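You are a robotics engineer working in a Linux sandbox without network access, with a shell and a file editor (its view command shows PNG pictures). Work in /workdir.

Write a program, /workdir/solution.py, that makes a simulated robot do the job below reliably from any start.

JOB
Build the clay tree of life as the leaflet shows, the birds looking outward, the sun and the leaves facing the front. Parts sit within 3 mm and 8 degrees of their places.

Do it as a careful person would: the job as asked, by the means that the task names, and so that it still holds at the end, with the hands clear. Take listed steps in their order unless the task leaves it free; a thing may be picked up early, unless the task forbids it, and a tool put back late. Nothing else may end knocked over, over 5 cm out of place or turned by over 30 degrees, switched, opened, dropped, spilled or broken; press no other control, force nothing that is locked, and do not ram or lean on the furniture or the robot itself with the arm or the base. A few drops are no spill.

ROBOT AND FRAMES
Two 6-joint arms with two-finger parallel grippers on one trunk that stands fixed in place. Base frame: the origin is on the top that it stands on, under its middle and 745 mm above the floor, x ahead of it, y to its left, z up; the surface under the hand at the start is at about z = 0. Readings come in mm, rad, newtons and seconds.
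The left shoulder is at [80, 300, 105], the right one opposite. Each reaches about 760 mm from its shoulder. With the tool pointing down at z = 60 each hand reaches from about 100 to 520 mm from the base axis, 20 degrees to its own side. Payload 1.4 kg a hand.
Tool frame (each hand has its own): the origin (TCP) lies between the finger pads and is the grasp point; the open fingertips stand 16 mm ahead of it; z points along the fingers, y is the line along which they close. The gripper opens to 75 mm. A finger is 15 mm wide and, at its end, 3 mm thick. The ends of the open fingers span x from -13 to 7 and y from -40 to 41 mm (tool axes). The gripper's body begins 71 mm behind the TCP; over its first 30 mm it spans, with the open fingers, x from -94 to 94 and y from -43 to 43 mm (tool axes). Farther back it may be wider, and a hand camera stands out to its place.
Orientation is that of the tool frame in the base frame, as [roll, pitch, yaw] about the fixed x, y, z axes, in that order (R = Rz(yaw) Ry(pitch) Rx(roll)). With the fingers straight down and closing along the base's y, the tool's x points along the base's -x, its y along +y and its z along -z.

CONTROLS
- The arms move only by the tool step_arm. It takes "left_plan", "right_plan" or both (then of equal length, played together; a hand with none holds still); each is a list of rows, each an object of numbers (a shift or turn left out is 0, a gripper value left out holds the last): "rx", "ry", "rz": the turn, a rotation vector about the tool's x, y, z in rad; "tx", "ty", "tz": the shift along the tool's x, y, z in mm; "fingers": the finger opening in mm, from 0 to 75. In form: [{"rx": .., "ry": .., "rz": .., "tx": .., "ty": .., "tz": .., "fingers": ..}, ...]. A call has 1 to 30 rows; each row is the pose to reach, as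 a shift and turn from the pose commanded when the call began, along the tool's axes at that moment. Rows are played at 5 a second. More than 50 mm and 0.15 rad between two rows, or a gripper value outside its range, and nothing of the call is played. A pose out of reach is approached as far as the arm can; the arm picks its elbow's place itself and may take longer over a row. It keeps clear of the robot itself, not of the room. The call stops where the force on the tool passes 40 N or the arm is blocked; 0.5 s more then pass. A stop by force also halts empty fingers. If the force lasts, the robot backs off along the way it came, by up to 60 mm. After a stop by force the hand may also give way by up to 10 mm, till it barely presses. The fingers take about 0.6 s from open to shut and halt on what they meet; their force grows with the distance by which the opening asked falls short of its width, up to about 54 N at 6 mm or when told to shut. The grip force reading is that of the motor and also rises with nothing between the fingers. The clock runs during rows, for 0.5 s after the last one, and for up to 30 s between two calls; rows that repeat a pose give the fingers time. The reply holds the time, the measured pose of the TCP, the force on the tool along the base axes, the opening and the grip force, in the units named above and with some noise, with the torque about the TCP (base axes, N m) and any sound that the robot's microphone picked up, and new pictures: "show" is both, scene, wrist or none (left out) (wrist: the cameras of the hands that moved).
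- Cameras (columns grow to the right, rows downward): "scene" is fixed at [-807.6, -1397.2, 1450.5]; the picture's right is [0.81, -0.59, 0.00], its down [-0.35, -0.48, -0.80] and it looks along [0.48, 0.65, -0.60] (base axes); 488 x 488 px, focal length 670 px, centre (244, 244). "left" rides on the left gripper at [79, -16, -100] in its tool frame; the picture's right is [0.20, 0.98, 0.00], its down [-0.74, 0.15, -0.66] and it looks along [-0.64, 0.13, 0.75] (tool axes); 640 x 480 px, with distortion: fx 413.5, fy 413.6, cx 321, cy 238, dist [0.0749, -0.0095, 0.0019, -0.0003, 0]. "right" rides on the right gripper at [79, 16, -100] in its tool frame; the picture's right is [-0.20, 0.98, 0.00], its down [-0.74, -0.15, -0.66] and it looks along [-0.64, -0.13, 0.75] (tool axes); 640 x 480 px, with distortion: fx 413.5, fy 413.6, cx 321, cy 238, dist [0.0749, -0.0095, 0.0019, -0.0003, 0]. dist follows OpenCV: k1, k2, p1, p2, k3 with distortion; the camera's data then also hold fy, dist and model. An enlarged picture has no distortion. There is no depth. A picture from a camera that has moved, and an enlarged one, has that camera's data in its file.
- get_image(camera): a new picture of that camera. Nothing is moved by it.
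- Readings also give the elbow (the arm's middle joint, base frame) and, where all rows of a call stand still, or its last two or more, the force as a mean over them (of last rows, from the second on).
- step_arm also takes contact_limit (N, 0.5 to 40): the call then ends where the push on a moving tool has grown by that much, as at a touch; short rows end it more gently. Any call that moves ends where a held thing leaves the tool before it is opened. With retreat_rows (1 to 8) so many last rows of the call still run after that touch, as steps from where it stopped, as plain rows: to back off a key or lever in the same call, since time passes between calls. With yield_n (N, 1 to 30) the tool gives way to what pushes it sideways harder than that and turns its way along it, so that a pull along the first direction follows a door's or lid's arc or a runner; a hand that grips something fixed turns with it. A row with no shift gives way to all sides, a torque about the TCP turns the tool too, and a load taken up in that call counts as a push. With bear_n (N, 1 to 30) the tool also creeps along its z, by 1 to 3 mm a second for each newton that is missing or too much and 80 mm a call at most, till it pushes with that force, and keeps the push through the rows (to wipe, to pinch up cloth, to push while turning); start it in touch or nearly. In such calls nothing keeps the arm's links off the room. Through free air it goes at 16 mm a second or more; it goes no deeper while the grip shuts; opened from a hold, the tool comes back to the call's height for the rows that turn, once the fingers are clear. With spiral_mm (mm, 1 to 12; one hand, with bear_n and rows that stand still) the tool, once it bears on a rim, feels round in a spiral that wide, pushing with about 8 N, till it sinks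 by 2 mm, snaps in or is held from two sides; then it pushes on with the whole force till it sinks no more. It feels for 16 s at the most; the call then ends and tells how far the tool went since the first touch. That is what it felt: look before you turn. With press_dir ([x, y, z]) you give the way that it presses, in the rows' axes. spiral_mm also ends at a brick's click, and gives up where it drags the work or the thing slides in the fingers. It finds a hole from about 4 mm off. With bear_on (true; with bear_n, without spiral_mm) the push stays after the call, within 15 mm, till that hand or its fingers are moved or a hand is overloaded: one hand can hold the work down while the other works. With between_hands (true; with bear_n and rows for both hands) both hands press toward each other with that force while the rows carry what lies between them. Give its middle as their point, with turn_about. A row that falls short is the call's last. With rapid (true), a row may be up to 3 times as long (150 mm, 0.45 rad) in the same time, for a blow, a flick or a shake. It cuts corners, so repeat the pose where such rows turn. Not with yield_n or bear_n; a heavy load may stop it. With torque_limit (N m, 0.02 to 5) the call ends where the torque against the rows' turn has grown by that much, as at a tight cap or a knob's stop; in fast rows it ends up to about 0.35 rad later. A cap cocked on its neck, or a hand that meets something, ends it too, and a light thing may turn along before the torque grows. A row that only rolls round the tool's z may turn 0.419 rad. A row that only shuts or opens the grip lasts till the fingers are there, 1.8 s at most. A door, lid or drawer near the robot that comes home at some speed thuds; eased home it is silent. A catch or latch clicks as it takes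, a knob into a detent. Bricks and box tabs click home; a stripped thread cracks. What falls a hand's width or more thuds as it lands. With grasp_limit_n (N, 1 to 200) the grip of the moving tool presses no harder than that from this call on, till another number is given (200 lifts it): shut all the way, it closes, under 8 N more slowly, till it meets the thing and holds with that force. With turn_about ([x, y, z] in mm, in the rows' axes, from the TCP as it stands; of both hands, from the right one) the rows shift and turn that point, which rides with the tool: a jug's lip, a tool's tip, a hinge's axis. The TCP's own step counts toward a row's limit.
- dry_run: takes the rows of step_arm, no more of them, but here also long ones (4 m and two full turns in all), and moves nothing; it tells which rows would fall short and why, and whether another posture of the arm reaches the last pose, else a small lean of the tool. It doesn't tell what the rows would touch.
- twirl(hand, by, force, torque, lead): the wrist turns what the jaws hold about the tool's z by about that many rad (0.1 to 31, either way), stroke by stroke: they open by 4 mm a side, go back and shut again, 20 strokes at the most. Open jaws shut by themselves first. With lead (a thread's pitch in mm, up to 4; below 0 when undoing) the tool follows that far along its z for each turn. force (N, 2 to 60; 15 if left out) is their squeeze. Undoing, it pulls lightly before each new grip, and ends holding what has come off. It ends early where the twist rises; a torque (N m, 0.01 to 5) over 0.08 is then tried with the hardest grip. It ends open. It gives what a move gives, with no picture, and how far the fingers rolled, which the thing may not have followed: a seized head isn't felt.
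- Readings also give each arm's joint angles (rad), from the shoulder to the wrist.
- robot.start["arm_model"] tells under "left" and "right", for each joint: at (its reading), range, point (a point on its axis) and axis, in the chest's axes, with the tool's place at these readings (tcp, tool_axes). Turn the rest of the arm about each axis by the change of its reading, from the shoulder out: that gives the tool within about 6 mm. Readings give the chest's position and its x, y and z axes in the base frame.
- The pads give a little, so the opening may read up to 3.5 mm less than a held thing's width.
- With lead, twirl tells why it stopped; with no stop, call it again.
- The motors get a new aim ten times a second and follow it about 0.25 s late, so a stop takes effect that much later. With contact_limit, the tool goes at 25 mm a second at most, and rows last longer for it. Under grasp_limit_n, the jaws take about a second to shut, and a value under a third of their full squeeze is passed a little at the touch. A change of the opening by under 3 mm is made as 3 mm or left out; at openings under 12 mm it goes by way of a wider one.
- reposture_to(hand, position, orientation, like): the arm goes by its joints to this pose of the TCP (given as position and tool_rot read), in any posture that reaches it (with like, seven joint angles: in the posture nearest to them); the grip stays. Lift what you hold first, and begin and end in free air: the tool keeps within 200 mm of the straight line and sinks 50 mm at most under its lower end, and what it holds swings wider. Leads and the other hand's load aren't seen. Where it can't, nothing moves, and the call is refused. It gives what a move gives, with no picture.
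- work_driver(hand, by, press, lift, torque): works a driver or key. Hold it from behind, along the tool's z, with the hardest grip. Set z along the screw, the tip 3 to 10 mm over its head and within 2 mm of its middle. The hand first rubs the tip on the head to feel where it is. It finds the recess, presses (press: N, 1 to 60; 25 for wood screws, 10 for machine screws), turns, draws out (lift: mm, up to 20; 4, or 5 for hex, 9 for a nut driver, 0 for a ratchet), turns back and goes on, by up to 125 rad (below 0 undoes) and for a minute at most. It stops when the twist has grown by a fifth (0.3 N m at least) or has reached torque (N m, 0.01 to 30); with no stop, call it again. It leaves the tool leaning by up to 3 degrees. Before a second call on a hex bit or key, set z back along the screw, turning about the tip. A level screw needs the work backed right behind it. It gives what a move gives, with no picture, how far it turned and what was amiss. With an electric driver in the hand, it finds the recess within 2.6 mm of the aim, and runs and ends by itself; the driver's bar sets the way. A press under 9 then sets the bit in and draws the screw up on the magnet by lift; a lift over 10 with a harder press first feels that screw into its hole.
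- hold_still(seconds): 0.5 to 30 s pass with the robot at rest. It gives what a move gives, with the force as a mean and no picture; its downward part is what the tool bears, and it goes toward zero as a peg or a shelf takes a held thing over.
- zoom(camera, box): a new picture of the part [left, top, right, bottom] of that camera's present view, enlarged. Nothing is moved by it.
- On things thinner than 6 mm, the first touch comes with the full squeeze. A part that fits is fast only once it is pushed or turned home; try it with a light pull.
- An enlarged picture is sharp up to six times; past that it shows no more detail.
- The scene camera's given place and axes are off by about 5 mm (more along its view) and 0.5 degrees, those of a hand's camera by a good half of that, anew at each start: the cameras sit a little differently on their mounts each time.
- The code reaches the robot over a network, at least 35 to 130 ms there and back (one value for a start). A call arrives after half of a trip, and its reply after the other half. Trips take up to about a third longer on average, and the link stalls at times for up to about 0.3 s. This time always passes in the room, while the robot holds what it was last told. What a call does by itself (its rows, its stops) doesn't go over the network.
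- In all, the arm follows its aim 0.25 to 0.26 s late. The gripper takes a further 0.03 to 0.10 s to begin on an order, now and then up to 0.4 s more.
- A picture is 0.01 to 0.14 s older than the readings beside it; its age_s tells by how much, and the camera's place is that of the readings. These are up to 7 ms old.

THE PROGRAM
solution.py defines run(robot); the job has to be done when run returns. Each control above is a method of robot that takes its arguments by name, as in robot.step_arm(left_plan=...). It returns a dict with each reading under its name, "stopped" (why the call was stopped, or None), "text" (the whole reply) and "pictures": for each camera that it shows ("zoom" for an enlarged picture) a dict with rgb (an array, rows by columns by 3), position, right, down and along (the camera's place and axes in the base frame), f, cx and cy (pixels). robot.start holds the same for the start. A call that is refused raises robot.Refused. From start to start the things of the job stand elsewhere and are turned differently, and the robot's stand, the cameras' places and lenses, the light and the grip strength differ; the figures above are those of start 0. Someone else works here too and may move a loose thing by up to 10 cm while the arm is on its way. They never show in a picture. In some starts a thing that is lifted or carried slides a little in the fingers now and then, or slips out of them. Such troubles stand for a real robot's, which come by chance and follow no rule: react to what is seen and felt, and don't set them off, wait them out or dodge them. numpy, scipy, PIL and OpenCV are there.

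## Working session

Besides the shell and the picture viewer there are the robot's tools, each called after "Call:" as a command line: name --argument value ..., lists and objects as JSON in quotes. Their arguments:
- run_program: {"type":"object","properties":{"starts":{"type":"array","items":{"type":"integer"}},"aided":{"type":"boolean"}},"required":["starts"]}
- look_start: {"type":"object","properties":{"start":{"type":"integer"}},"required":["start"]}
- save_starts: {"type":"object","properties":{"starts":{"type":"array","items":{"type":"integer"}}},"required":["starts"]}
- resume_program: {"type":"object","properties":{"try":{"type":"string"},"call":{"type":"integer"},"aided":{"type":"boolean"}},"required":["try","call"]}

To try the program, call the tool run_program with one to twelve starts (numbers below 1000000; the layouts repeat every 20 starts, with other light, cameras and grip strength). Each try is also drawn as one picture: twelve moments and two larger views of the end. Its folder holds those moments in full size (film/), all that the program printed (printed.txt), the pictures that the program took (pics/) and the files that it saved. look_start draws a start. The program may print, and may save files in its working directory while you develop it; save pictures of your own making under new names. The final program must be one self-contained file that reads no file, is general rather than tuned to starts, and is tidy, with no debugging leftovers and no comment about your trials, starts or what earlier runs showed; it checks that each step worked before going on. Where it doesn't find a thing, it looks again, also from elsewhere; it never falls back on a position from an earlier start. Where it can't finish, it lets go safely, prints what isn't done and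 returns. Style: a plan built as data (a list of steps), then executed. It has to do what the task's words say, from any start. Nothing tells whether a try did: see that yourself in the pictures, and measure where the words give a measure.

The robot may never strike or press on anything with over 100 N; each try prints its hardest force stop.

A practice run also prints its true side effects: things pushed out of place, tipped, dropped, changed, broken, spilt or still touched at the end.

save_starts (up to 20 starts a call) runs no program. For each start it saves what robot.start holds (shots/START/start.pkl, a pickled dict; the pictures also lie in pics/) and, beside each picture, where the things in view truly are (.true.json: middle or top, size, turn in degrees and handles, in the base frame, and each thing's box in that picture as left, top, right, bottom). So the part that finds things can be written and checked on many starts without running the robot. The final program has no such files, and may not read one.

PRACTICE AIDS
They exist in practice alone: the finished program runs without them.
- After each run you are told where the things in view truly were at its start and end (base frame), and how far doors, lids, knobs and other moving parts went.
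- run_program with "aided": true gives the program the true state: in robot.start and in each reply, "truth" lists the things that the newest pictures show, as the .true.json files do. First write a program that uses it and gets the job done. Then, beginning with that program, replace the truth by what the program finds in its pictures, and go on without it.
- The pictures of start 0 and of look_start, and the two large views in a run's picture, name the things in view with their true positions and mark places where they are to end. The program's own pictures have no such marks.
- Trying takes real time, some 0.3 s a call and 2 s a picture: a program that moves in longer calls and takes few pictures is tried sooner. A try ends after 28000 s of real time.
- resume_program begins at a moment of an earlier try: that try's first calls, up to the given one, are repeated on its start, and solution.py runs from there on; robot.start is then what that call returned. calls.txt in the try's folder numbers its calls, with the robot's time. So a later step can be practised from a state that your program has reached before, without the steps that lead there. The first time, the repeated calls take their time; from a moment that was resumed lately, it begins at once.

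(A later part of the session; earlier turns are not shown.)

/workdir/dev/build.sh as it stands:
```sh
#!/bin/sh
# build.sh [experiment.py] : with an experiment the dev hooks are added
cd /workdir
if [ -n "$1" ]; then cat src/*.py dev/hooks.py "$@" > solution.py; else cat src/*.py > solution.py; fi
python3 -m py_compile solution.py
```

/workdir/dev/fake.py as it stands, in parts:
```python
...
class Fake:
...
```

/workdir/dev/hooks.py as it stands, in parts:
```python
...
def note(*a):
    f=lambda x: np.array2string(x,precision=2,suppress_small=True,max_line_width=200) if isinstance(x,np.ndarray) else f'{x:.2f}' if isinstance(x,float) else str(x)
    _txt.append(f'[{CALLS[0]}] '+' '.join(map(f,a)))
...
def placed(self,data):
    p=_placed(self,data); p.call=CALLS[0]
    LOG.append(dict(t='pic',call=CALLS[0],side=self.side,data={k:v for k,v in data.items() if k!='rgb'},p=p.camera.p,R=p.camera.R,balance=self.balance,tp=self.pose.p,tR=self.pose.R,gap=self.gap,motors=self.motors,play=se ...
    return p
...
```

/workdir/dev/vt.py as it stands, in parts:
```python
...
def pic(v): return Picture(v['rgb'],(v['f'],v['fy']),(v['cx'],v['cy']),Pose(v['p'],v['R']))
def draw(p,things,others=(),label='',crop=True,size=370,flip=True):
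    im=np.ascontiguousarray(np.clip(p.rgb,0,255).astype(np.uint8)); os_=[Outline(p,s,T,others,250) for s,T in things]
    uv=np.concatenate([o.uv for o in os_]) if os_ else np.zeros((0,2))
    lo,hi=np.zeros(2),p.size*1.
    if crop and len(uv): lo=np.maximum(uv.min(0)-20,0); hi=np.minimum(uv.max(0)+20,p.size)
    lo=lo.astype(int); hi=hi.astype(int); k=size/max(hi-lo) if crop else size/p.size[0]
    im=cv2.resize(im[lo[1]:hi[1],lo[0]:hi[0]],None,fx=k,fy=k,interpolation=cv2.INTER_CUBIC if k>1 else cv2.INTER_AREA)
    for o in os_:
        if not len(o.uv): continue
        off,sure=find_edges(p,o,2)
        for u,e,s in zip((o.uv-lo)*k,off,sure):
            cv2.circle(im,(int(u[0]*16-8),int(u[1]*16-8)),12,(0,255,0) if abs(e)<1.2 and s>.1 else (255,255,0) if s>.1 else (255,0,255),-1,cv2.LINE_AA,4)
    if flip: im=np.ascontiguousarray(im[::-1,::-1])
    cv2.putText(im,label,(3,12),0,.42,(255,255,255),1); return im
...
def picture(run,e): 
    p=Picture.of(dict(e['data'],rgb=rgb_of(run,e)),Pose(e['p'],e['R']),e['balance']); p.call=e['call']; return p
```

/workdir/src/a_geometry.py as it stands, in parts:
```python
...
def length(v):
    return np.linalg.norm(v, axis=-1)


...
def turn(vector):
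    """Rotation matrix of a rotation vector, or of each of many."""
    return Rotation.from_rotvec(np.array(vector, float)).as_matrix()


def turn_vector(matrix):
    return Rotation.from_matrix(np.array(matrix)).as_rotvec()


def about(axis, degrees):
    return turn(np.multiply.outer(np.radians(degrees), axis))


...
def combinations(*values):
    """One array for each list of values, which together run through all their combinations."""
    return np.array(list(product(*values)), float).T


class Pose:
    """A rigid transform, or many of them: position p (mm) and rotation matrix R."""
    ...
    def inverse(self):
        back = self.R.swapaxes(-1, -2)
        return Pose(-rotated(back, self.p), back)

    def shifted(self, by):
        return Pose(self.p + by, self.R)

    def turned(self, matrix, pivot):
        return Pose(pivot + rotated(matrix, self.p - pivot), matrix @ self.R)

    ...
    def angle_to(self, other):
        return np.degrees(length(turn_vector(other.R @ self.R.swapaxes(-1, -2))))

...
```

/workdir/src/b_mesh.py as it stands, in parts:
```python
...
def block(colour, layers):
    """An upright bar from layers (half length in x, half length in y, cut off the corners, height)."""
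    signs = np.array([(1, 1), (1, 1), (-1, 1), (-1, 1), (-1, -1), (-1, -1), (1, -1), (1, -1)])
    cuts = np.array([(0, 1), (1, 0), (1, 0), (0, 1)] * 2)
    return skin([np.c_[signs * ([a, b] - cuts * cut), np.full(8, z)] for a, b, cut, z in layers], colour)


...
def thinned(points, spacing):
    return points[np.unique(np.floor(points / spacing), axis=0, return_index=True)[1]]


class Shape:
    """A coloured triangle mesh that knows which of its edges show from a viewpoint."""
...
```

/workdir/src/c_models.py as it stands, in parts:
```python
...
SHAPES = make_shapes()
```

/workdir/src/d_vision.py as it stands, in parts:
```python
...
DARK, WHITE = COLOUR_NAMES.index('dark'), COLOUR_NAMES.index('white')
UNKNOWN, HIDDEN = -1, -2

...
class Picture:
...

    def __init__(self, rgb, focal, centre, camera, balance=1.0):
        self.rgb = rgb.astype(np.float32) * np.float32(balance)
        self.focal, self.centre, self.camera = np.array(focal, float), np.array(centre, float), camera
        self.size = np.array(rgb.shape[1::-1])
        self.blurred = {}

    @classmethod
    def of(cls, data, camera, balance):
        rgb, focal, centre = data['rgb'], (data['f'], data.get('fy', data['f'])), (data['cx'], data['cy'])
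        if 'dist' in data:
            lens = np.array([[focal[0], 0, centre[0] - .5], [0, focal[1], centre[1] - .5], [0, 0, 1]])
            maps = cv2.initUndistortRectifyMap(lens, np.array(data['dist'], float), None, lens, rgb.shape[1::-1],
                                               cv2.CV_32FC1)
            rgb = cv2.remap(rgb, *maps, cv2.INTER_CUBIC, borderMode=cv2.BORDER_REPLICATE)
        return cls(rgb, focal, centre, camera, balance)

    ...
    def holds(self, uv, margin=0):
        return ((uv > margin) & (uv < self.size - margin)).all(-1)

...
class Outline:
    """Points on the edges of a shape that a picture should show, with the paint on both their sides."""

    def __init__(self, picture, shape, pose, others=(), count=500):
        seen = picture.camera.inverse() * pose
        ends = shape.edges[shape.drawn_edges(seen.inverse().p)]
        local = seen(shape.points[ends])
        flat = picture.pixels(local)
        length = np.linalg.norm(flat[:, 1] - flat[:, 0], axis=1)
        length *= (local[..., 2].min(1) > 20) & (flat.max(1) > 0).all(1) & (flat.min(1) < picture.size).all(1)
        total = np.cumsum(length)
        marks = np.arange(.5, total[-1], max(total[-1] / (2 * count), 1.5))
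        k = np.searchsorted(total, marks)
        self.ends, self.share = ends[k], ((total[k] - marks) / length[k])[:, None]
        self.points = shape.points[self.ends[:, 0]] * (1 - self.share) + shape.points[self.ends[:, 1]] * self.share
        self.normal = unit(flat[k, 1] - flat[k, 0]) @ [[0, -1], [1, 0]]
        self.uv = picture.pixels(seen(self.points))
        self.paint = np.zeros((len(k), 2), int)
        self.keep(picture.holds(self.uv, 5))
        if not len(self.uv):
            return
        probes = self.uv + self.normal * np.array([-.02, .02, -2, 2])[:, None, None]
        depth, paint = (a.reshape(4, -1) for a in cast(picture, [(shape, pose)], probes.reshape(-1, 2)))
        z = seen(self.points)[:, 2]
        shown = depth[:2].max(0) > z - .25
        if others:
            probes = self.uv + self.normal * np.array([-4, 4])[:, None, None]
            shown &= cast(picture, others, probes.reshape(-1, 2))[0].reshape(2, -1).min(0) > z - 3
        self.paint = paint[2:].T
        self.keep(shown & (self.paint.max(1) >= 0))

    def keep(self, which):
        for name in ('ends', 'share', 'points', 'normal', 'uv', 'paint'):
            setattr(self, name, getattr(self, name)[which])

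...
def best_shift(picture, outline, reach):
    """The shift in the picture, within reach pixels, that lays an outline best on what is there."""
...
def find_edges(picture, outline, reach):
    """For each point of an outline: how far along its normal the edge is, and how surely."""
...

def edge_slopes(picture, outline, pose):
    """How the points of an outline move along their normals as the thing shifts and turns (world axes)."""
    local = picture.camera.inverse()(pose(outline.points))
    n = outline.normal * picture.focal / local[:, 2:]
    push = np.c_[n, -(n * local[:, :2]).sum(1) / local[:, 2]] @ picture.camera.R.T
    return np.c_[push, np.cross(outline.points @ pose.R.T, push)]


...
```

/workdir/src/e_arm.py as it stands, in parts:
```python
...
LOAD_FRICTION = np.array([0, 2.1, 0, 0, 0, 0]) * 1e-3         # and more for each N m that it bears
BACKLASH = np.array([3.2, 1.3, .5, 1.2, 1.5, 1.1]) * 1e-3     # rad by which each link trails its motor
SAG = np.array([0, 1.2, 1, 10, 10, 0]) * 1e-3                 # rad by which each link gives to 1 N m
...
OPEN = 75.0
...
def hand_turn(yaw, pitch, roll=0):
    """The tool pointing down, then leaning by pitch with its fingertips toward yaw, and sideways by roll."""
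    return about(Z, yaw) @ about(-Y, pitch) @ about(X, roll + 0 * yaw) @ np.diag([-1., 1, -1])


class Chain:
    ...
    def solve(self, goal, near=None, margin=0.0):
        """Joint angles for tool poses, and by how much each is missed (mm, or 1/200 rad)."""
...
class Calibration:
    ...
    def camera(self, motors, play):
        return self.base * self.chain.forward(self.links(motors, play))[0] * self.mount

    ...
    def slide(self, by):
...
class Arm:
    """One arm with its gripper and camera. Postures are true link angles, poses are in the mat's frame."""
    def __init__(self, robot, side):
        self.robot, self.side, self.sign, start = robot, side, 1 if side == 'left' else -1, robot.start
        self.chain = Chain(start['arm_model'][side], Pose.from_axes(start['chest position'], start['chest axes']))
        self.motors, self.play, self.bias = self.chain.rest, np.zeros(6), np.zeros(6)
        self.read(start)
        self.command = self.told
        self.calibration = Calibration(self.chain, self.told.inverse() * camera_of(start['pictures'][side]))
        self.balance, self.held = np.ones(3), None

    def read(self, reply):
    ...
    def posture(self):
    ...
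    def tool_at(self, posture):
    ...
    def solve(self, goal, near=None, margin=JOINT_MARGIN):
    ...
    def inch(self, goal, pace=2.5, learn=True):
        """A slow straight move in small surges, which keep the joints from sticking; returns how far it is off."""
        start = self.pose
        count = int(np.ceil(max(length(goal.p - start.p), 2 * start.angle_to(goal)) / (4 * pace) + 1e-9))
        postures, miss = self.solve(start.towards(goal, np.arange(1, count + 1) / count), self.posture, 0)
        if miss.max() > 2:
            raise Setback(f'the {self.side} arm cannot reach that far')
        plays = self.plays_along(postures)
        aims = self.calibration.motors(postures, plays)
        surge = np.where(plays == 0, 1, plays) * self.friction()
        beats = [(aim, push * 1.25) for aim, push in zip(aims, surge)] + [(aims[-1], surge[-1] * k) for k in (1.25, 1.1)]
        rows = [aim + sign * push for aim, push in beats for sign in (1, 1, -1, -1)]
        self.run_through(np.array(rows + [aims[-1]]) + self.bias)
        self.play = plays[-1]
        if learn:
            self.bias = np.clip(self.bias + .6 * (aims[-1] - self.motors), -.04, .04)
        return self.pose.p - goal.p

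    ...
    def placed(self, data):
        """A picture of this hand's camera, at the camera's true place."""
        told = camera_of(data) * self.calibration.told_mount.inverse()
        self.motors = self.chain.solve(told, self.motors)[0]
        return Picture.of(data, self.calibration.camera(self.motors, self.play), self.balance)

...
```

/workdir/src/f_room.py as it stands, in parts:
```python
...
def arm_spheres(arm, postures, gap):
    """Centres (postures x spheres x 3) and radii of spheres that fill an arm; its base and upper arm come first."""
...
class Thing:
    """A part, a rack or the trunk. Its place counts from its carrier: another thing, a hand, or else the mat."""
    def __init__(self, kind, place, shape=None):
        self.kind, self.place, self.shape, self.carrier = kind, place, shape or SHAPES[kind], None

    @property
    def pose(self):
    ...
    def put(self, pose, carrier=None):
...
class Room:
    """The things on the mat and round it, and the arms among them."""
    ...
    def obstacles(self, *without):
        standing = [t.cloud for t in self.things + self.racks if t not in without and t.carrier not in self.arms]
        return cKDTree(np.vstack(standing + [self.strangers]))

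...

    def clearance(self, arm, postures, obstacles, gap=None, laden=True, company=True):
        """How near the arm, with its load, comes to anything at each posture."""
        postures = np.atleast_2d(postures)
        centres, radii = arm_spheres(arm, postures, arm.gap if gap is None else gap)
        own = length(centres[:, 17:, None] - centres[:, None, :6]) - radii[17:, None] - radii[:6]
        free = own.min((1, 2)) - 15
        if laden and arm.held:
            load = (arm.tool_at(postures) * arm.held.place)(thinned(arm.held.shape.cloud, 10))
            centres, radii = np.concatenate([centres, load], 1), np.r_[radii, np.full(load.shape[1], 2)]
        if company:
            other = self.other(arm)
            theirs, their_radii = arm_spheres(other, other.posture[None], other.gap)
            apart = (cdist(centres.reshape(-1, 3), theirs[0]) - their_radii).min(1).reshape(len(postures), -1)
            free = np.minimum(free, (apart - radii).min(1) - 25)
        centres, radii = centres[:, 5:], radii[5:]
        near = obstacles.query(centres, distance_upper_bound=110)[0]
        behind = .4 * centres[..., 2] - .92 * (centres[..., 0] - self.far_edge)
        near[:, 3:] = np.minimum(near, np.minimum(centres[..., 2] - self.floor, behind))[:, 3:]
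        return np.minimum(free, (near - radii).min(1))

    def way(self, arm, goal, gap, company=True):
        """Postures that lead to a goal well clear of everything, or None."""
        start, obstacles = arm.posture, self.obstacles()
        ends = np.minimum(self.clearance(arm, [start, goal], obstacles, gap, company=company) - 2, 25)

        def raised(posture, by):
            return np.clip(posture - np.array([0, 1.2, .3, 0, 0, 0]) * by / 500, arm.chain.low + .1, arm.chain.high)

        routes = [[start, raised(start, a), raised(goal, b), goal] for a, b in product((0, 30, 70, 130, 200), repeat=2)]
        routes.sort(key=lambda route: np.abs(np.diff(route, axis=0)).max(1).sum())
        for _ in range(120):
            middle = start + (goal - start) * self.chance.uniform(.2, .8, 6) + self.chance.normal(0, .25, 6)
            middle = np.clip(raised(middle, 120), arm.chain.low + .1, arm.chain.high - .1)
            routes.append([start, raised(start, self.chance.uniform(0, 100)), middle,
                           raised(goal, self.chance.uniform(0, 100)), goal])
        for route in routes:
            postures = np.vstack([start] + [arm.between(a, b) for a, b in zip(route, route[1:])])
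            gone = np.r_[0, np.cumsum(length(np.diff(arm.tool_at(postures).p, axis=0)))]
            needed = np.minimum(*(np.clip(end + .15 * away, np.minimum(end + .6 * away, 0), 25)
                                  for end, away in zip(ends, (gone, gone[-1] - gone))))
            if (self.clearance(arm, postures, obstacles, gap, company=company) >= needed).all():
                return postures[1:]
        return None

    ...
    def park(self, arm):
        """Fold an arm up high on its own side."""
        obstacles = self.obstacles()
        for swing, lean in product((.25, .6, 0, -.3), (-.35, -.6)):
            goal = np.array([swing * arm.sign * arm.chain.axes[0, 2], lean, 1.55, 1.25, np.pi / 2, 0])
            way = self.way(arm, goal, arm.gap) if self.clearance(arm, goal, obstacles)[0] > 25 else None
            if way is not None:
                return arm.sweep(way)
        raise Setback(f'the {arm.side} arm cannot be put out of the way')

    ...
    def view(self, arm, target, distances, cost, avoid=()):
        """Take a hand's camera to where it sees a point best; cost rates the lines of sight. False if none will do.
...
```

```bash
cd /workdir
python3 - <<'EOF'
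p='/workdir/src/e_arm.py'; s=open(p).read()
s=s.replace("BACKLASH = np.array([3.2, 1.3, .5, 1.2, 1.5, 1.1]) * 1e-3 ","BACKLASH = np.array([1.5, .5, .2, .3, .8, .4]) * 1e-3     ")
s=s.replace("self.balance, self.held = np.ones(3), None","self.held = None").replace(", self.play), self.balance)",", self.play))")
s=s.replace("self.bias + .6 *","self.bias + .45 *")
open(p,'w').write(s)
p='/workdir/dev/hooks.py'; s=open(p).read(); s=s.replace("balance=self.balance,",""); open(p,'w').write(s)
p='/workdir/dev/vt.py'; s=open(p).read(); s=s.replace(",e['balance'])",")"); open(p,'w').write(s)
p='/workdir/src/d_vision.py'; s=open(p).read()
s=s.replace('''    def __init__(self, rgb, focal, centre, camera, balance=1.0):
        self.rgb = rgb.astype(np.float32) * np.float32(balance)
''','''    def __init__(self, rgb, focal, centre, camera):
        some = rgb[::4, ::4].reshape(-1, 3).astype(float)
        greys = some[(np.ptp(some, axis=1) < .22 * some.max(1)) & (some.mean(1) > 85)]
        grey = np.median(greys, 0) if len(greys) > .03 * len(some) else np.full(3, 140.)
        self.rgb, self.grey = (rgb * (grey.mean() / grey)).astype(np.float32), grey.mean()
''')
s=s.replace("def of(cls, data, camera, balance):","def of(cls, data, camera):").replace("return cls(rgb, focal, centre, camera, balance)","return cls(rgb, focal, centre, camera)")
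s=s.replace('''    """Points on the edges of a shape that a picture should show, with the paint on both their sides."""

    def __init__(self, picture, shape, pose, others=(), count=500):''','''    """Points on the edges of a shape that a picture should show, with the paint on both their sides.

    focus is a sphere (centre in the shape's frame, radius) beyond which edges are left out.
    """

    def __init__(self, picture, shape, pose, others=(), focus=WHOLE, count=500):''')
s=s.replace('''        length = np.linalg.norm(flat[:, 1] - flat[:, 0], axis=1)
        length *= (local[..., 2].min(1) > 20) & (flat.max(1) > 0).all(1) & (flat.min(1) < picture.size).all(1)
        total = np.cumsum(length)
''','''        span = length(flat[:, 1] - flat[:, 0])
        span *= (local[..., 2].min(1) > 20) & (flat.max(1) > 0).all(1) & (flat.min(1) < picture.size).all(1)
        span *= length(np.clip(focus[0], shape.points[ends].min(1), shape.points[ends].max(1)) - focus[0]) < focus[1]
        total = np.cumsum(span)
''').replace("/ length[k])[:, None]","/ span[k])[:, None]")
s=s.replace("self.keep(picture.holds(self.uv, 5))","self.keep(picture.holds(self.uv, 5) & (length(self.points - focus[0]) < focus[1]))")
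s=s.replace("UNKNOWN, HIDDEN = -1, -2","UNKNOWN = -1\nWHOLE = (np.zeros(3), np.inf)")
s=s[:s.index("def edge_slopes")]+'''def edge_slopes(picture, outline, pose, pivot):
    """How the points of an outline move along their normals as the thing shifts, and turns about a point of it."""
    local = picture.camera.inverse()(pose(outline.points))
    n = outline.normal * picture.focal / local[:, 2:]
    push = np.c_[n, -(n * local[:, :2]).sum(1) / local[:, 2]] @ picture.camera.R.T
    return np.c_[push, np.cross((outline.points - pivot) @ pose.R.T, push)]


class Fit:
    """The pose in which a shape agrees best with some pictures.

    spread holds the doubt about the guess: mm along, then degrees about, the world's axes.
    score tells what share of the outline was found where it belongs; count, how many points were in view.
    """

    def __init__(self, pictures, shape, guess, spread, others=(), search=4.0, focus=WHOLE):
        self.pose, self.score, self.count, self.scores = guess, 0.0, 0, np.zeros(len(pictures))
        prior, pivot = np.diag(1 / np.r_[spread[:3], np.radians(spread[3:])] ** 2), focus[0]

        def outlines():
            return [Outline(picture, shape, self.pose, others, focus) for picture in pictures]

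        if search:
            self.shift_into_place(pictures, outlines(), search, prior[:3, :3])
        for reach in (9, 6, 4, 3, 2):
            used = [(k, p, o) for k, (p, o) in enumerate(zip(pictures, outlines())) if len(o.uv) > 8]
            if not used:
                return
            offset, sure = np.concatenate([find_edges(p, o, reach) for _, p, o in used], axis=1)
            slopes = np.concatenate([edge_slopes(p, o, self.pose, pivot) for _, p, o in used])
            share = np.concatenate([np.full(len(o.uv), min(1, 60 / len(o.uv))) for *_, o in used])
            drift = np.r_[self.pose(pivot) - guess(pivot), turn_vector(self.pose.R @ guess.R.T)]
            step = np.zeros(6)
            for scale in reach * np.array([.6, .4, .3, .25, .25]):
                weighted = slopes.T * sure * share / (scale + (offset - slopes @ step) ** 2 / scale) ** 2
                step = np.linalg.solve(weighted @ slopes + prior, weighted @ offset - prior @ drift)
            self.pose = self.pose.turned(turn(step[3:]), self.pose(pivot)).shifted(step[:3])
        found = np.minimum(sure * 2, 1) * np.exp(-.5 * ((offset - slopes @ step) / 1.2) ** 2)
        possible = np.minimum(np.concatenate([o.weight for *_, o in used]) * 2, 1)
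        source = np.concatenate([np.full(len(o.uv), k) for k, _, o in used])
        self.scores = np.bincount(source, found, len(pictures)) / (np.bincount(source, possible, len(pictures)) + 3)
        self.score, self.count = found.sum() / (possible.sum() + 3), len(sure)

    def shift_into_place(self, pictures, outlines, search, prior):
        information, pull = prior.copy(), np.zeros(3)
        for picture, outline in zip(pictures, outlines):
            if len(outline.uv) > 8:
                middle = picture.camera.inverse()(self.pose(outline.points.mean(0)))
                scale = picture.focal[0] / middle[2]
                slopes = np.c_[np.eye(2), -middle[:2] / middle[2]] @ picture.camera.R.T
                information += 4 * slopes.T @ slopes
                pull += 4 * slopes.T @ best_shift(picture, outline, search * scale) / scale
        self.pose = self.pose.shifted(np.linalg.solve(information, pull))


'''
open(p,'w').write(s)
p='/workdir/dev/vt.py'; s=open(p).read()
s=s.replace("def draw(p,things,others=(),label='',crop=True,size=370,flip=True):","def draw(p,things,others=(),label='',crop=True,size=370,flip=True,focus=None):").replace("Outline(p,s,T,others,250)","Outline(p,s,T,others,focus or WHOLE,250)")
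open(p,'w').write(s)
p='/workdir/src/f_room.py'; s=open(p).read()
s=s.replace("def clearance(self, arm, postures, obstacles, gap=None, laden=True, company=True):","def clearance(self, arm, postures, obstacles, gap, load=None, company=True, sink=0):")
s=s.replace('''        """How near the arm, with its load, comes to anything at each posture."""
        postures = np.atleast_2d(postures)
        centres, radii = arm_spheres(arm, postures, arm.gap if gap is None else gap)''','''        """How near an arm comes to anything at each posture; load is points (tool frame) that it carries.

        Without company the other arm doesn't count, and the mat counts as lower by sink.
        """
        postures = np.atleast_2d(postures)
        centres, radii = arm_spheres(arm, postures, gap)''')
s=s.replace('''        if laden and arm.held:
            load = (arm.tool_at(postures) * arm.held.place)(thinned(arm.held.shape.cloud, 10))
            centres, radii = np.concatenate([centres, load], 1), np.r_[radii, np.full(load.shape[1], 2)]
''','''        if load is not None:
            centres = np.concatenate([centres, arm.tool_at(postures)(load)], 1)
            radii = np.r_[radii, np.ones(len(load))]
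''').replace("centres[..., 2] - self.floor,","centres[..., 2] - self.floor + sink,")
s=s.replace('''        ends = np.minimum(self.clearance(arm, [start, goal], obstacles, gap, company=company) - 2, 25)
''','''        load = arm.held.place(thinned(arm.held.shape.cloud, 9)) if arm.held else None
        ends = np.minimum(self.clearance(arm, [start, goal], obstacles, gap, load, company) - 2, 25)
''').replace("self.clearance(arm, postures, obstacles, gap, company=company) >= needed","self.clearance(arm, postures, obstacles, gap, load, company) >= needed")
s=s.replace("self.clearance(arm, goal, obstacles)[0] > 25","self.clearance(arm, goal, obstacles, OPEN)[0] > 25")
s=s.replace('''        standing = [t.cloud for t in self.things + self.racks if t not in without and t.carrier not in self.arms]
        return cKDTree(np.vstack(standing + [self.strangers]))''','''        standing = [t.cloud for t in self.things + self.racks if t not in without and t.carrier not in self.arms]
        return cKDTree(np.vstack(standing + [self.strangers]), balanced_tree=False)''')
open(p,'w').write(s)
EOF
cat > src/g_plan.py <<'EOF'
# --------------------------------------------------------------------------- the job as data

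# A grip: the height on the part at which the fingers close, how far toward their tips that lies, the part's width
# there, and the ways that the fingers may point round the part's axis (0 closes along its y) and roll.
Grip = namedtuple('Grip', 'height depth width yaws rolls', defaults=[range(-180, 180, 15), (0,)])
# A kind of part: its main colour, the turns about its axis that leave it as it was, its peg's length, its grips.
Kind = namedtuple('Kind', 'colour spins peg grips')
ROUND, TWO_FACED, ONE_WAY = range(-180, 180, 30), (0, 180), (0,)
ACROSS_LIMBS = (-120, -105, -90, -75, -60, -50, 50, 60, 75, 90, 105, 120)
KINDS = {
    'trunk': Kind('clay', ONE_WAY, 0, []),
    'long bough': Kind('teal', TWO_FACED, 0, [Grip(14, 7, 37, ACROSS_LIMBS)]),
    'short bough': Kind('teal', TWO_FACED, 0, [Grip(14, 7, 37, ACROSS_LIMBS)]),
    'bead': Kind('purple', ROUND, 0, [Grip(20, 2, 41)]),
    'sun': Kind('gold', ONE_WAY, 0, [Grip(47, 0, 12, (-90, 90))]),
    'bird': Kind('blue', ONE_WAY, 14, [Grip(18, 3, 22, (-90, 90), (0, -6, 6, -12, 12))]),
    'pink flower': Kind('pink', ROUND, 14, [Grip(19, 3, 33)]),
    'yellow flower': Kind('yellow', ROUND, 14, [Grip(19, 3, 33)]),
    'holder': Kind('orange', ROUND, 14, [Grip(19.5, 10, 24.5)]),
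    'pear': Kind('lime', ROUND, 14, [Grip(15, 6, 24)]),
    'apple': Kind('red', ROUND, 14, [Grip(15.5, 5, 25.5)]),
    'leaf': Kind('green', TWO_FACED, 14, [Grip(18.5, 3, 22, (0, 180)), Grip(24, 3, 9, (-90, 90))]),
    'candle': Kind('white', ROUND, 0, [Grip(48, 0, 14)]),
}

# A step of the leaflet: which part goes onto which, where its origin ends in that one's frame (x to the back, y to
# the left), the height of the hole's mouth or the post's top in that frame, and the part's turn (a bird's beak
# points along -y).
Step = namedtuple('Step', 'name kind onto at mouth yaw', defaults=[0])
PLAN = [
    Step('pear', 'pear', 'trunk', (-32, 40, 22), 22),
    Step('apple', 'apple', 'trunk', (-32, -40, 22), 22),
    Step('long bough', 'long bough', 'trunk', (0, 0, 60), 162),
    Step('left leaf', 'leaf', 'long bough', (0, 56, 22), 22),
    Step('right leaf', 'leaf', 'long bough', (0, -56, 22), 22),
    Step('left pink flower', 'pink flower', 'long bough', (0, 102, 32), 32),
    Step('right pink flower', 'pink flower', 'long bough', (0, -102, 32), 32),
    Step('left holder', 'holder', 'long bough', (0, 148, 52), 52),
    Step('right holder', 'holder', 'long bough', (0, -148, 52), 52),
    Step('bead', 'bead', 'trunk', (0, 0, 82), 162),
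    Step('short bough', 'short bough', 'trunk', (0, 0, 122), 162),
    Step('sun', 'sun', 'trunk', (0, 0, 144), 162),
    Step('left yellow flower', 'yellow flower', 'short bough', (0, 50, 28), 28),
    Step('right yellow flower', 'yellow flower', 'short bough', (0, -50, 28), 28),
    Step('left bird', 'bird', 'short bough', (0, 94, 46), 46, 180),
    Step('right bird', 'bird', 'short bough', (0, -94, 46), 46),
    Step('left candle', 'candle', 'left holder', (0, 0, 9), 22),
    Step('right candle', 'candle', 'right holder', (0, 0, 9), 22),
]


EOF
cat > src/h_carry.py <<'EOF'
# --------------------------------------------------------------------------- choosing how to carry a part

BACK_OFF = 48.0     # mm along the fingers between a grip and where the hand starts for it
HOVER = 14.0        # mm over a hole or a post at which a part arrives
SLACK = 16.0        # mm by which the fingers open wider than a part

Carry = namedtuple('Carry', 'arm grasp width spin postures')


class Seat:
    """Where a part is to end: its pose in its support's frame, and how far above that it begins to engage."""

    def __init__(self, support, place, rise, peg):
        self.support, self.place, self.rise = support, place, rise
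        self.mouth = place.p + (rise - peg) * Z

    def pose(self, height=0.0):
        return self.support.pose * self.place.shifted(height * Z)


def along_fingers(tool, by):
    return tool.shifted(by * tool.up)


def plan_carry(room, thing, seat):
    """The arm and grip that can best take a part from where it is to a seat, or None."""
    kind, options = KINDS[thing.kind], []
    lift = (thing.pose.p[2] > 3 and thing.pose.tilt < 30) * 6 + 22 if not thing.seat else thing.seat.rise + HOVER
    for arm, grip in product(room.arms, kind.grips):
        yaw, pitch, roll = combinations(grip.yaws, range(0, 85, 5), grip.rolls)
        turns = hand_turn(yaw, pitch, roll)
        grasps = Pose(grip.height * Z - turns @ [-1, 0, grip.depth], turns)

        def reach(stations):
            postures, misses = zip(*(arm.solve(station) for station in stations))
            postures = np.stack(postures, 1)
            margin = np.minimum(postures - arm.chain.low, arm.chain.high - postures).min((1, 2))
            stretch = np.maximum(postures[:, 1, 1] - .8, 0) + np.maximum(.9 - postures[:, 1, 2], 0)
            return postures, np.max(misses, 0) < .3, 12 * np.maximum(.2 - margin, 0) + 2 * stretch

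        picks = thing.pose * grasps
        taking, able, strain = reach([along_fingers(picks, -BACK_OFF), picks, picks.shifted(lift * Z)])
        k, spin = combinations(np.flatnonzero(able), kind.spins) if able.any() else np.zeros((2, 0))
        if not len(k):
            continue
        k = k.astype(int)
        ends = seat.pose() * Pose(np.zeros((len(k), 3)), about(Z, spin)) * grasps[k]
        giving, able, more = reach([ends.shifted((seat.rise + HOVER) * Z), ends, along_fingers(ends, -BACK_OFF)])
        cost = strain[k] + more + np.abs(pitch[k] - 20) / 20 + np.abs(roll[k]) / 10 + picks[k].angle_to(ends) / 120
        options += [(cost[n], (arm, grip, k[n]), Carry(arm, grasps[k[n]], grip.width, spin[n],
                                                       np.r_[taking[k[n]], giving[n]])) for n in np.flatnonzero(able)]

    supports = [t for t in room.racks + [seat.support, thing.carrier] if t in room.things + room.racks]
    others = room.obstacles(thing, *supports)
    below = cKDTree(np.vstack([t.cloud for t in supports] + [-1e3 * Z]))

    def room_for(carry, a, b, wide, laden=False):
        """The clearance between two postures; what a part stands on may be nearly touched."""
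        line, gap = np.linspace(carry.postures[a], carry.postures[b], 7), min(carry.width + wide, OPEN)
        far = room.clearance(carry.arm, line, others, gap, company=False, sink=12).min()
        return far if room.clearance(carry.arm, line, below, gap, company=False).min() > .5 else -1

    best, at_pick = (np.inf, None), {}
    for cost, key, carry in sorted(options, key=lambda option: option[0])[:1500]:
        if cost > best[0]:
            break
        if key not in at_pick:
            at_pick[key] = min(room_for(carry, 0, 1, SLACK), room_for(carry, 1, 2, 0))
        if at_pick[key] > 3:
            free = min(at_pick[key], room_for(carry, 3, 4, 0), room_for(carry, 4, 5, SLACK * .7))
            if free > 3:
                best = min(best, (cost + max(12 - free, 0) / 4, carry), key=lambda option: option[0])
    return best[1]


EOF
python3 - <<'EOF'
p='/workdir/src/f_room.py'; s=open(p).read()
s=s.replace("shape or SHAPES[kind], None\n","shape or SHAPES[kind], None\n        self.seat = None\n")
open(p,'w').write(s)
EOF
cat > dev/stub.py <<'EOF'
TRUE_PLACES=[('holder',245,288,16),('pink flower',245,346,16),('yellow flower',245,404,16),('candle',245,462,0),('leaf',330,289,16),('bird',330,347,16),('pear',330,404,16),('bead',330,462,0),('long bough',460,315,0),('trunk',330,95,0),
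 ('holder',330,-226,16),('pink flower',330,-168,16),('yellow flower',245,-168,16),('candle',245,-342,0),('leaf',245,-283,16),('bird',245,-225,16),('apple',330,-284,16),('sun',330,-342,0),('short bough',460,-260,0)]
RACK=Shape(block('wood',[(0,0,0,0),(12,30,0,0),(12,30,0,16),(0,0,0,16)]))
def stub_room(room,off=np.zeros(3)):
    room.things=[Thing(k,Pose(np.array(p,float)+off)) for k,*p in TRUE_PLACES]
    room.racks=[Thing('rack',Pose(np.array([x,y,0.])+off),RACK) for k,x,y,z in TRUE_PLACES if z or k=='candle']
    x,z=combinations(range(180,480,6),range(0,106,6)); room.strangers=np.c_[x,np.full(len(x),-385),z]+off
    room.floor=0; room.far_edge=495+off[0]
EOF
cat > /tmp/t7.py <<'EOF'
import sys; sys.path.insert(0,'/workdir/dev')
from fake import *
import vt; exec(open('/workdir/dev/stub.py').read())
robot=Fake(); arms=[Arm(robot,s) for s in('left','right')]; room=Room(arms); stub_room(room)
for a in arms: a.calibration.slide(np.array([0,0,-9.]))
named={'trunk':room.things[9]}
for st in PLAN:
    seat=Seat(named[st.onto],Pose(st.at,about(Z,st.yaw)),st.mouth-st.at[2]+KINDS[st.kind].peg,KINDS[st.kind].peg)
    th=min((t for t in room.things if t.kind==st.kind and not t.seat),key=lambda t:length(t.pose.p-seat.pose().p)); t=time.time()
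    c=plan_carry(room,th,seat)
    if c:
        g=c.grasp; z=g.up; pitch=np.degrees(np.arccos(-z[2])); yaw=np.degrees(np.arctan2(-g.R[0,1],g.R[1,1]))
        print(st.name,c.arm.side,'yaw',round(yaw),'pitch',round(pitch),'roll',round(np.degrees(np.arcsin(g.R[2,1]))),'spin',c.spin,'w',c.width,c.postures[1],c.postures[3],round(time.time()-t,1))
    else: print(st.name,None,round(time.time()-t,1))
    th.put(seat.pose(),seat.support); th.seat=seat; named[st.name]=th
EOF
python3 /tmp/t7.py
```

```text
Traceback (most recent call last):
  File "/tmp/t7.py", line 5, in <module>
    for a in arms: a.calibration.slide(np.array([0,0,-9.]))
                   ~~~~~~~~~~~~~~~~~~~^^^^^^^^^^^^^^^^^^^^^
  File "/workdir/src/e_arm.py", line 114, in slide
    self.use(self.values + np.r_[np.zeros(18), by, np.zeros(4)] / self.SPREAD)
                           ~~~~~~~~~~~~~~~~~~~~~~~~~~~~~~~~~~~~~^~~~~~~~~~~~~
ValueError: operands could not be broadcast together with shapes (25,) (24,) 
```

```bash
cd /workdir && sed -i 's/for a in arms: a.calibration.slide.*/for a in arms: a.calibration.values[20]=-9\/15; a.calibration.slide([0,0])/' /tmp/t7.py && python3 /tmp/t7.py
```

```text
pear left yaw 90 pitch 35 roll 0 spin -150.0 w 24 [-0.15  0.04  2.14  0.86  2.17  1.39] [ 0.49 -0.27  2.3   0.57  1.26 -0.47] 12.9
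apple right yaw -75 pitch 35 roll 0 spin 120.0 w 25.5 [0.29 0.04 2.13 0.99 2.18 1.61] [1.01 0.23 1.83 0.49 1.7  0.19] 8.4
long bough left yaw -75 pitch 50 roll 0 spin 0.0 w 37 [-0.3   0.55  1.62  1.02  0.7  -1.64] [ 0.4  -0.19  1.84  0.85  0.92 -0.69] 1.4
left leaf None 0.9
right leaf right yaw 90 pitch 25 roll 0 spin 0.0 w 9 [-0.08 -0.29  2.36  1.11  1.14 -1.66] [ 0.85  0.45  1.19  1.16  1.29 -0.67] 0.6
left pink flower left yaw -75 pitch 20 roll 0 spin 0.0 w 33 [-0.34 -0.27  2.35  1.09  1.22 -1.65] [ 0.31 -0.02  1.73  1.24  1.28 -0.97] 0.8
right pink flower right yaw 75 pitch 20 roll 0 spin 0.0 w 33 [ 0.41  0.05  2.08  0.79  1.3  -0.87] [ 0.81  0.35  1.3   1.18  1.4  -0.48] 1.0
left holder left yaw -45 pitch 20 roll 0 spin 0.0 w 24.5 [-0.01 -0.45  2.45  0.9   1.32 -0.77] [ 0.17 -0.11  1.71  1.25  1.37 -0.59] 0.7
right holder right yaw 15 pitch 20 roll 0 spin 0.0 w 24.5 [ 0.27 -0.1   2.21  0.69  1.57  0.01] [0.77 0.23 1.35 1.25 1.74 0.48] 0.9
bead left yaw -60 pitch 20 roll 0 spin 0.0 w 41 [-0.59  0.23  1.93  1.01  1.22 -1.65] [ 0.63  0.16  1.32  1.34  1.43 -0.4 ] 1.5
short bough right yaw -75 pitch 40 roll 0 spin 180.0 w 37 [0.3  0.55 1.56 1.07 2.27 1.62] [ 0.83  0.61  0.76  1.34  1.   -0.87] 1.8
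sun None 0.2
left yellow flower left yaw -15 pitch 45 roll 0 spin -60.0 w 33 [-0.91 -0.5   2.61  0.67  0.86 -1.03] [ 0.27 -0.16  1.75  1.09  0.92 -0.88] 4.6
right yellow flower right yaw 90 pitch 35 roll 0 spin 0.0 w 33 [ 0.36 -0.31  2.43  0.77  1.   -1.14] [ 0.81  0.39  1.07  1.21  1.16 -0.66] 1.9
left bird left yaw 96 pitch 32 roll 10 spin 0.0 w 22 [-0.    0.24  1.89  1.24  2.08  1.68] [ 0.27 -0.15  1.59  1.33  1.14 -1.16] 0.2
right bird left yaw -87 pitch 31 roll 5 spin 0.0 w 22 [ 1.23  0.84  1.    0.77  1.5  -0.29] [ 0.78  0.27  1.14  1.27  1.29 -0.69] 0.4
left candle left yaw -15 pitch 50 roll 0 spin 0.0 w 14 [-1.13 -0.24  2.42  0.75  0.72 -1.3 ] [ 0.18 -0.58  2.12  0.72  1.51 -0.05] 4.5
right candle right yaw -60 pitch 50 roll 0 spin 150.0 w 14 [ 0.32 -0.56  2.61  0.85  2.42  1.26] [ 0.5   0.01  1.64  0.97  0.83 -0.87] 3.2
```

```bash
cd /workdir && cat > dev/why.py <<'EOF'
def why(room,arm,thing,seat,grip,yaw,pitch,spin=0):
    T=hand_turn(np.array(yaw*1.),np.array(pitch*1.)); g=Pose(grip.height*Z-T@[-1,0,grip.depth],T); pk=thing.pose*g; e=seat.pose()*Pose((0,0,0),about(Z,spin))*g
    print(thing.kind,arm.side,yaw,pitch)
    for name,P,gap in (('pre',along_fingers(pk,-BACK_OFF),SLACK),('pick',pk,SLACK),('lift',pk.shifted(28*Z),0),('hover',e.shifted((seat.rise+HOVER)*Z),0),('seat',e,SLACK*.7),('exit',along_fingers(e,-BACK_OFF),SLACK*.7)):
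        q,m=arm.solve(P); c,r=arm_spheres(arm,q[None],grip.width+gap); c=c[0]
        o=[(round(float((cKDTree(t.cloud).query(c[5:])[0]-r[5:]).min()),1),t.kind,int((cKDTree(t.cloud).query(c[5:])[0]-r[5:]).argmin())+5) for t in room.things+room.racks if t is not thing]
        o+=[(round(float((cKDTree(room.strangers).query(c[5:])[0]-r[5:]).min()),1),'stranger'),(round(float((length(c[17:,None]-c[None,:6])-r[17:,None]-r[:6]).min()-15),1),'self'),(round(float((.4*c[8:,2]-.92*(c[8:,0]-room.far_edge)-r[8:]).min()),1),'far'),(round(float((c[8:,2]-r[8:]).min()),1),'floor')]
        print('  ',name,round(float(m),1),q,sorted(o)[:3])
EOF
cat > /tmp/t8.py <<'EOF'
import sys; sys.path.insert(0,'/workdir/dev')
from fake import *
import vt; exec(open('/workdir/dev/stub.py').read()); exec(open('/workdir/dev/why.py').read())
robot=Fake(); arms=[Arm(robot,s) for s in('left','right')]; room=Room(arms); stub_room(room)
for a in arms: a.calibration.values[20]=-9/15; a.calibration.slide([0,0])
named={'trunk':room.things[9]}
W={'pear':[(0,0,-15,15)],'long bough':[(0,0,-60,30)],'left leaf':[(0,0,0,20),(0,1,-90,20)],'sun':[(0,0,-90,40),(1,0,90,35)],'left yellow flower':[(0,0,-45,25)],'left candle':[(0,0,-30,20)],'right candle':[(1,0,15,25)],'right bird':[(1,0,90,30)]}
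for st in PLAN:
    seat=Seat(named[st.onto],Pose(st.at,about(Z,st.yaw)),st.mouth-st.at[2]+KINDS[st.kind].peg,KINDS[st.kind].peg)
    th=min((t for t in room.things if t.kind==st.kind and not t.seat),key=lambda t:length(t.pose.p-seat.pose().p))
    for a,g,y,p in W.get(st.name,[]): why(room,arms[a],th,seat,KINDS[st.kind].grips[g],y,p)
    th.put(seat.pose(),seat.support); th.seat=seat; named[st.name]=th
EOF
python3 /tmp/t8.py
```

```text
pear left -15 15
   pre 0.0 [-0.4  -0.03  1.97  0.99  1.41 -0.65] [(24.2, 'bird', 18), (31.6, 'bead', 27), (49.8, 'rack', 27)]
   pick 0.0 [-0.37  0.04  2.08  0.8   1.42 -0.62] [(-0.5, 'bird', 78), (3.5, 'rack', 27), (7.4, 'rack', 24)]
   lift 0.0 [-0.37  0.02  2.    0.91  1.42 -0.62] [(14.8, 'bird', 20), (27.8, 'bead', 27), (31.5, 'rack', 28)]
   hover 0.0 [0.61 0.   1.99 0.9  1.66 0.34] [(-9.2, 'trunk', 156), (53.5, 'floor'), (100.3, 'self')]
   seat 0.0 [0.61 0.03 2.08 0.79 1.66 0.34] [(-9.2, 'trunk', 156), (25.5, 'floor'), (92.9, 'long bough', 139)]
   exit 0.0 [ 0.62 -0.05  1.97  0.98  1.66  0.35] [(-6.7, 'trunk', 142), (71.8, 'floor'), (95.0, 'self')]
long bough left -60 30
   pre 0.0 [-0.21  0.35  1.64  0.98  1.07 -1.22] [(35.2, 'far'), (44.2, 'floor'), (56.3, 'bead', 180)]
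   pick 0.0 [-0.15  0.41  1.72  0.8   1.09 -1.15] [(2.7, 'floor'), (7.5, 'far'), (36.5, 'bead', 180)]
   lift 0.0 [-0.15  0.38  1.65  0.91  1.09 -1.15] [(25.1, 'far'), (30.7, 'floor'), (55.2, 'bead', 180)]
   hover 0.0 [ 0.58 -0.01  1.55  1.12  1.35 -0.41] [(20.2, 'trunk', 27), (118.4, 'self'), (131.0, 'apple', 28)]
   seat 0.0 [ 0.58 -0.03  2.03  0.66  1.35 -0.41] [(-11.5, 'trunk', 163), (26.0, 'apple', 24), (46.5, 'pear', 28)]
   exit 0.0 [ 0.54 -0.12  1.95  0.84  1.33 -0.44] [(14.9, 'trunk', 101), (55.7, 'pear', 28), (70.2, 'apple', 22)]
leaf left 0 20
   pre 0.0 [ 0.05 -0.23  2.16  0.86  1.59  0.04] [(2.3, 'long bough', 106), (25.3, 'bird', 21), (49.4, 'rack', 28)]
   pick 0.0 [ 0.04 -0.12  2.25  0.66  1.59  0.04] [(-11.2, 'long bough', 166), (2.5, 'bird', 95), (4.1, 'rack', 28)]
   lift 0.0 [ 0.04 -0.15  2.17  0.78  1.59  0.04] [(5.1, 'long bough', 148), (16.9, 'bird', 27), (31.9, 'rack', 27)]
   hover 0.0 [ 0.53 -0.    1.76  1.08  1.75  0.51] [(22.3, 'trunk', 138), (30.9, 'long bough', 27), (63.8, 'pear', 28)]
   seat 0.0 [ 0.53 -0.    1.87  0.97  1.75  0.51] [(7.6, 'long bough', 27), (9.5, 'trunk', 166), (40.5, 'pear', 28)]
   exit 0.0 [ 0.56 -0.05  1.74  1.15  1.75  0.53] [(22.6, 'trunk', 108), (45.1, 'long bough', 27), (75.0, 'pear', 28)]
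leaf left -90 20
   pre 0.0 [-0.09  0.01  1.91  1.25  1.22 -1.66] [(16.8, 'long bough', 100), (29.9, 'bird', 28), (54.6, 'rack', 27)]
   pick 0.0 [-0.02  0.03  2.07  1.05  1.22 -1.6 ] [(-0.1, 'long bough', 128), (9.8, 'rack', 27), (24.6, 'bird', 97)]
   lift 0.0 [-0.02  0.01  1.98  1.16  1.22 -1.6 ] [(-4.7, 'long bough', 99), (29.1, 'bird', 28), (37.4, 'rack', 28)]
   hover 0.0 [ 0.45  0.07  1.66  1.26  1.26 -1.09] [(10.2, 'trunk', 100), (37.3, 'long bough', 28), (69.3, 'pear', 28)]
   seat 0.0 [ 0.45  0.06  1.77  1.15  1.26 -1.09] [(4.4, 'trunk', 113), (9.5, 'long bough', 28), (42.8, 'pear', 26)]
   exit 0.0 [ 0.4   0.05  1.61  1.34  1.25 -1.15] [(33.7, 'trunk', 86), (48.3, 'long bough', 28), (88.4, 'pear', 26)]
sun left -90 40
   pre 61.3 [ 1.1   1.04  0.59  0.87  1.28 -0.37] [(26.5, 'rack', 27), (26.5, 'rack', 27), (30.2, 'bird', 84)]
   pick 78.9 [ 1.13  1.11  0.59  0.81  1.29 -0.35] [(2.9, 'rack', 55), (4.6, 'floor'), (6.3, 'rack', 83)]
   lift 90.4 [ 1.13  1.07  0.59  0.86  1.3  -0.35] [(21.0, 'rack', 27), (21.2, 'rack', 27), (23.4, 'bird', 112)]
   hover 0.0 [ 0.45  0.07  1.38  1.34  0.95 -1.01] [(44.2, 'trunk', 27), (62.1, 'short bough', 27), (84.2, 'bead', 28)]
   seat 0.0 [ 0.45  0.03  1.56  1.2   0.95 -1.01] [(13.9, 'trunk', 28), (30.2, 'short bough', 27), (52.2, 'bead', 27)]
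   exit 0.0 [ 0.35  0.05  1.38  1.43  0.92 -1.12] [(53.3, 'trunk', 27), (63.0, 'short bough', 28), (90.0, 'bead', 27)]
sun right 90 35
   pre 20.3 [-0.45  0.2   1.76  1.48  1.03 -2.  ] [(-3.6, 'stranger'), (59.5, 'candle', 21), (68.4, 'floor')]
   pick 0.6 [-0.36  0.18  1.94  1.27  1.   -2.  ] [(-6.2, 'stranger'), (25.5, 'rack', 20), (29.8, 'floor')]
   lift 0.6 [-0.36  0.15  1.86  1.38  1.   -2.  ] [(12.0, 'stranger'), (48.6, 'rack', 27), (57.8, 'floor')]
   hover 10.8 [ 0.89  0.74  0.39  1.48  1.2  -0.58] [(47.0, 'trunk', 27), (64.9, 'short bough', 27), (86.8, 'bead', 27)]
   seat 0.0 [ 0.89  0.57  0.84  1.23  1.2  -0.58] [(13.7, 'trunk', 28), (29.8, 'short bough', 28), (51.8, 'bead', 28)]
   exit 0.0 [ 0.85  0.58  0.64  1.43  1.18 -0.62] [(54.7, 'trunk', 28), (65.6, 'short bough', 28), (91.9, 'bead', 27)]
yellow flower left -45 25
   pre 0.0 [-0.76 -0.26  2.18  1.21  1.13 -1.55] [(12.5, 'candle', 97), (47.7, 'rack', 27), (47.9, 'rack', 27)]
   pick 0.0 [-0.67 -0.23  2.33  0.98  1.14 -1.44] [(7.3, 'rack', 27), (9.0, 'rack', 22), (10.0, 'candle', 137)]
   lift 0.0 [-0.67 -0.26  2.24  1.1   1.14 -1.44] [(24.8, 'candle', 137), (32.3, 'rack', 27), (35.2, 'rack', 27)]
   hover 0.0 [ 0.49 -0.04  1.54  1.22  1.45 -0.27] [(-1.2, 'sun', 60), (25.6, 'short bough', 27), (34.1, 'trunk', 18)]
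   seat 0.0 [ 0.49 -0.07  1.68  1.11  1.45 -0.27] [(-5.7, 'sun', 118), (10.1, 'short bough', 55), (14.2, 'trunk', 30)]
   exit 0.0 [ 0.47 -0.09  1.52  1.29  1.44 -0.29] [(18.8, 'sun', 44), (29.8, 'short bough', 27), (55.0, 'trunk', 18)]
bird right 90 30
   pre 0.0 [ 0.02 -0.33  2.25  1.21  1.05 -1.55] [(6.7, 'stranger'), (40.9, 'candle', 180), (45.7, 'rack', 28)]
   pick 0.0 [ 0.15 -0.31  2.41  0.96  1.05 -1.4 ] [(1.6, 'candle', 180), (8.6, 'rack', 28), (9.3, 'stranger')]
   lift 0.0 [ 0.15 -0.34  2.31  1.08  1.05 -1.4 ] [(11.8, 'stranger'), (18.1, 'candle', 180), (31.2, 'rack', 28)]
   hover 0.0 [ 0.75  0.37  0.99  1.4   1.2  -0.74] [(31.2, 'short bough', 27), (36.6, 'yellow flower', 17), (51.1, 'sun', 58)]
   seat 0.0 [ 0.75  0.32  1.18  1.26  1.2  -0.74] [(7.2, 'short bough', 27), (18.6, 'yellow flower', 17), (42.6, 'sun', 86)]
   exit 0.0 [ 0.7   0.33  0.98  1.47  1.18 -0.79] [(48.5, 'short bough', 28), (62.1, 'yellow flower', 18), (79.1, 'sun', 44)]
candle left -30 20
   pre 0.0 [-0.85 -0.15  2.04  1.18  1.23 -1.36] [(59.6, 'rack', 27), (64.5, 'rack', 28), (75.6, 'floor')]
   pick 0.0 [-0.78 -0.11  2.19  0.97  1.23 -1.29] [(14.5, 'rack', 27), (19.9, 'rack', 28), (30.5, 'floor')]
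   lift 0.0 [-0.78 -0.13  2.09  1.09  1.23 -1.29] [(42.5, 'rack', 27), (47.6, 'rack', 28), (58.5, 'floor')]
   hover 0.0 [ 0.19 -0.09  1.59  1.31  1.46 -0.32] [(9.4, 'bird', 62), (32.7, 'short bough', 18), (44.5, 'holder', 28)]
   seat 0.0 [ 0.19 -0.12  1.72  1.21  1.46 -0.32] [(-0.6, 'bird', 106), (17.4, 'short bough', 44), (17.6, 'holder', 28)]
   exit 0.0 [ 0.17 -0.12  1.54  1.4   1.45 -0.34] [(16.7, 'bird', 30), (47.1, 'short bough', 18), (63.4, 'holder', 27)]
candle right 15 25
   pre 0.0 [-0.39 -0.61  2.35  1.04  1.31 -0.6 ] [(5.0, 'self'), (10.0, 'stranger'), (58.2, 'rack', 28)]
   pick 0.0 [-0.31 -0.53  2.49  0.81  1.34 -0.53] [(-9.6, 'self'), (-1.0, 'stranger'), (14.6, 'rack', 28)]
   lift 0.0 [-0.31 -0.54  2.39  0.92  1.34 -0.53] [(0.9, 'self'), (16.9, 'stranger'), (42.5, 'rack', 28)]
   hover 0.0 [0.78 0.19 1.3  1.26 1.78 0.48] [(11.6, 'bird', 79), (34.3, 'short bough', 25), (44.5, 'holder', 28)]
   seat 0.0 [0.78 0.17 1.45 1.15 1.78 0.48] [(0.5, 'bird', 121), (17.6, 'holder', 28), (21.6, 'short bough', 63)]
   exit 0.0 [0.82 0.15 1.28 1.33 1.79 0.51] [(16.1, 'bird', 29), (45.9, 'short bough', 19), (62.2, 'holder', 27)]
```

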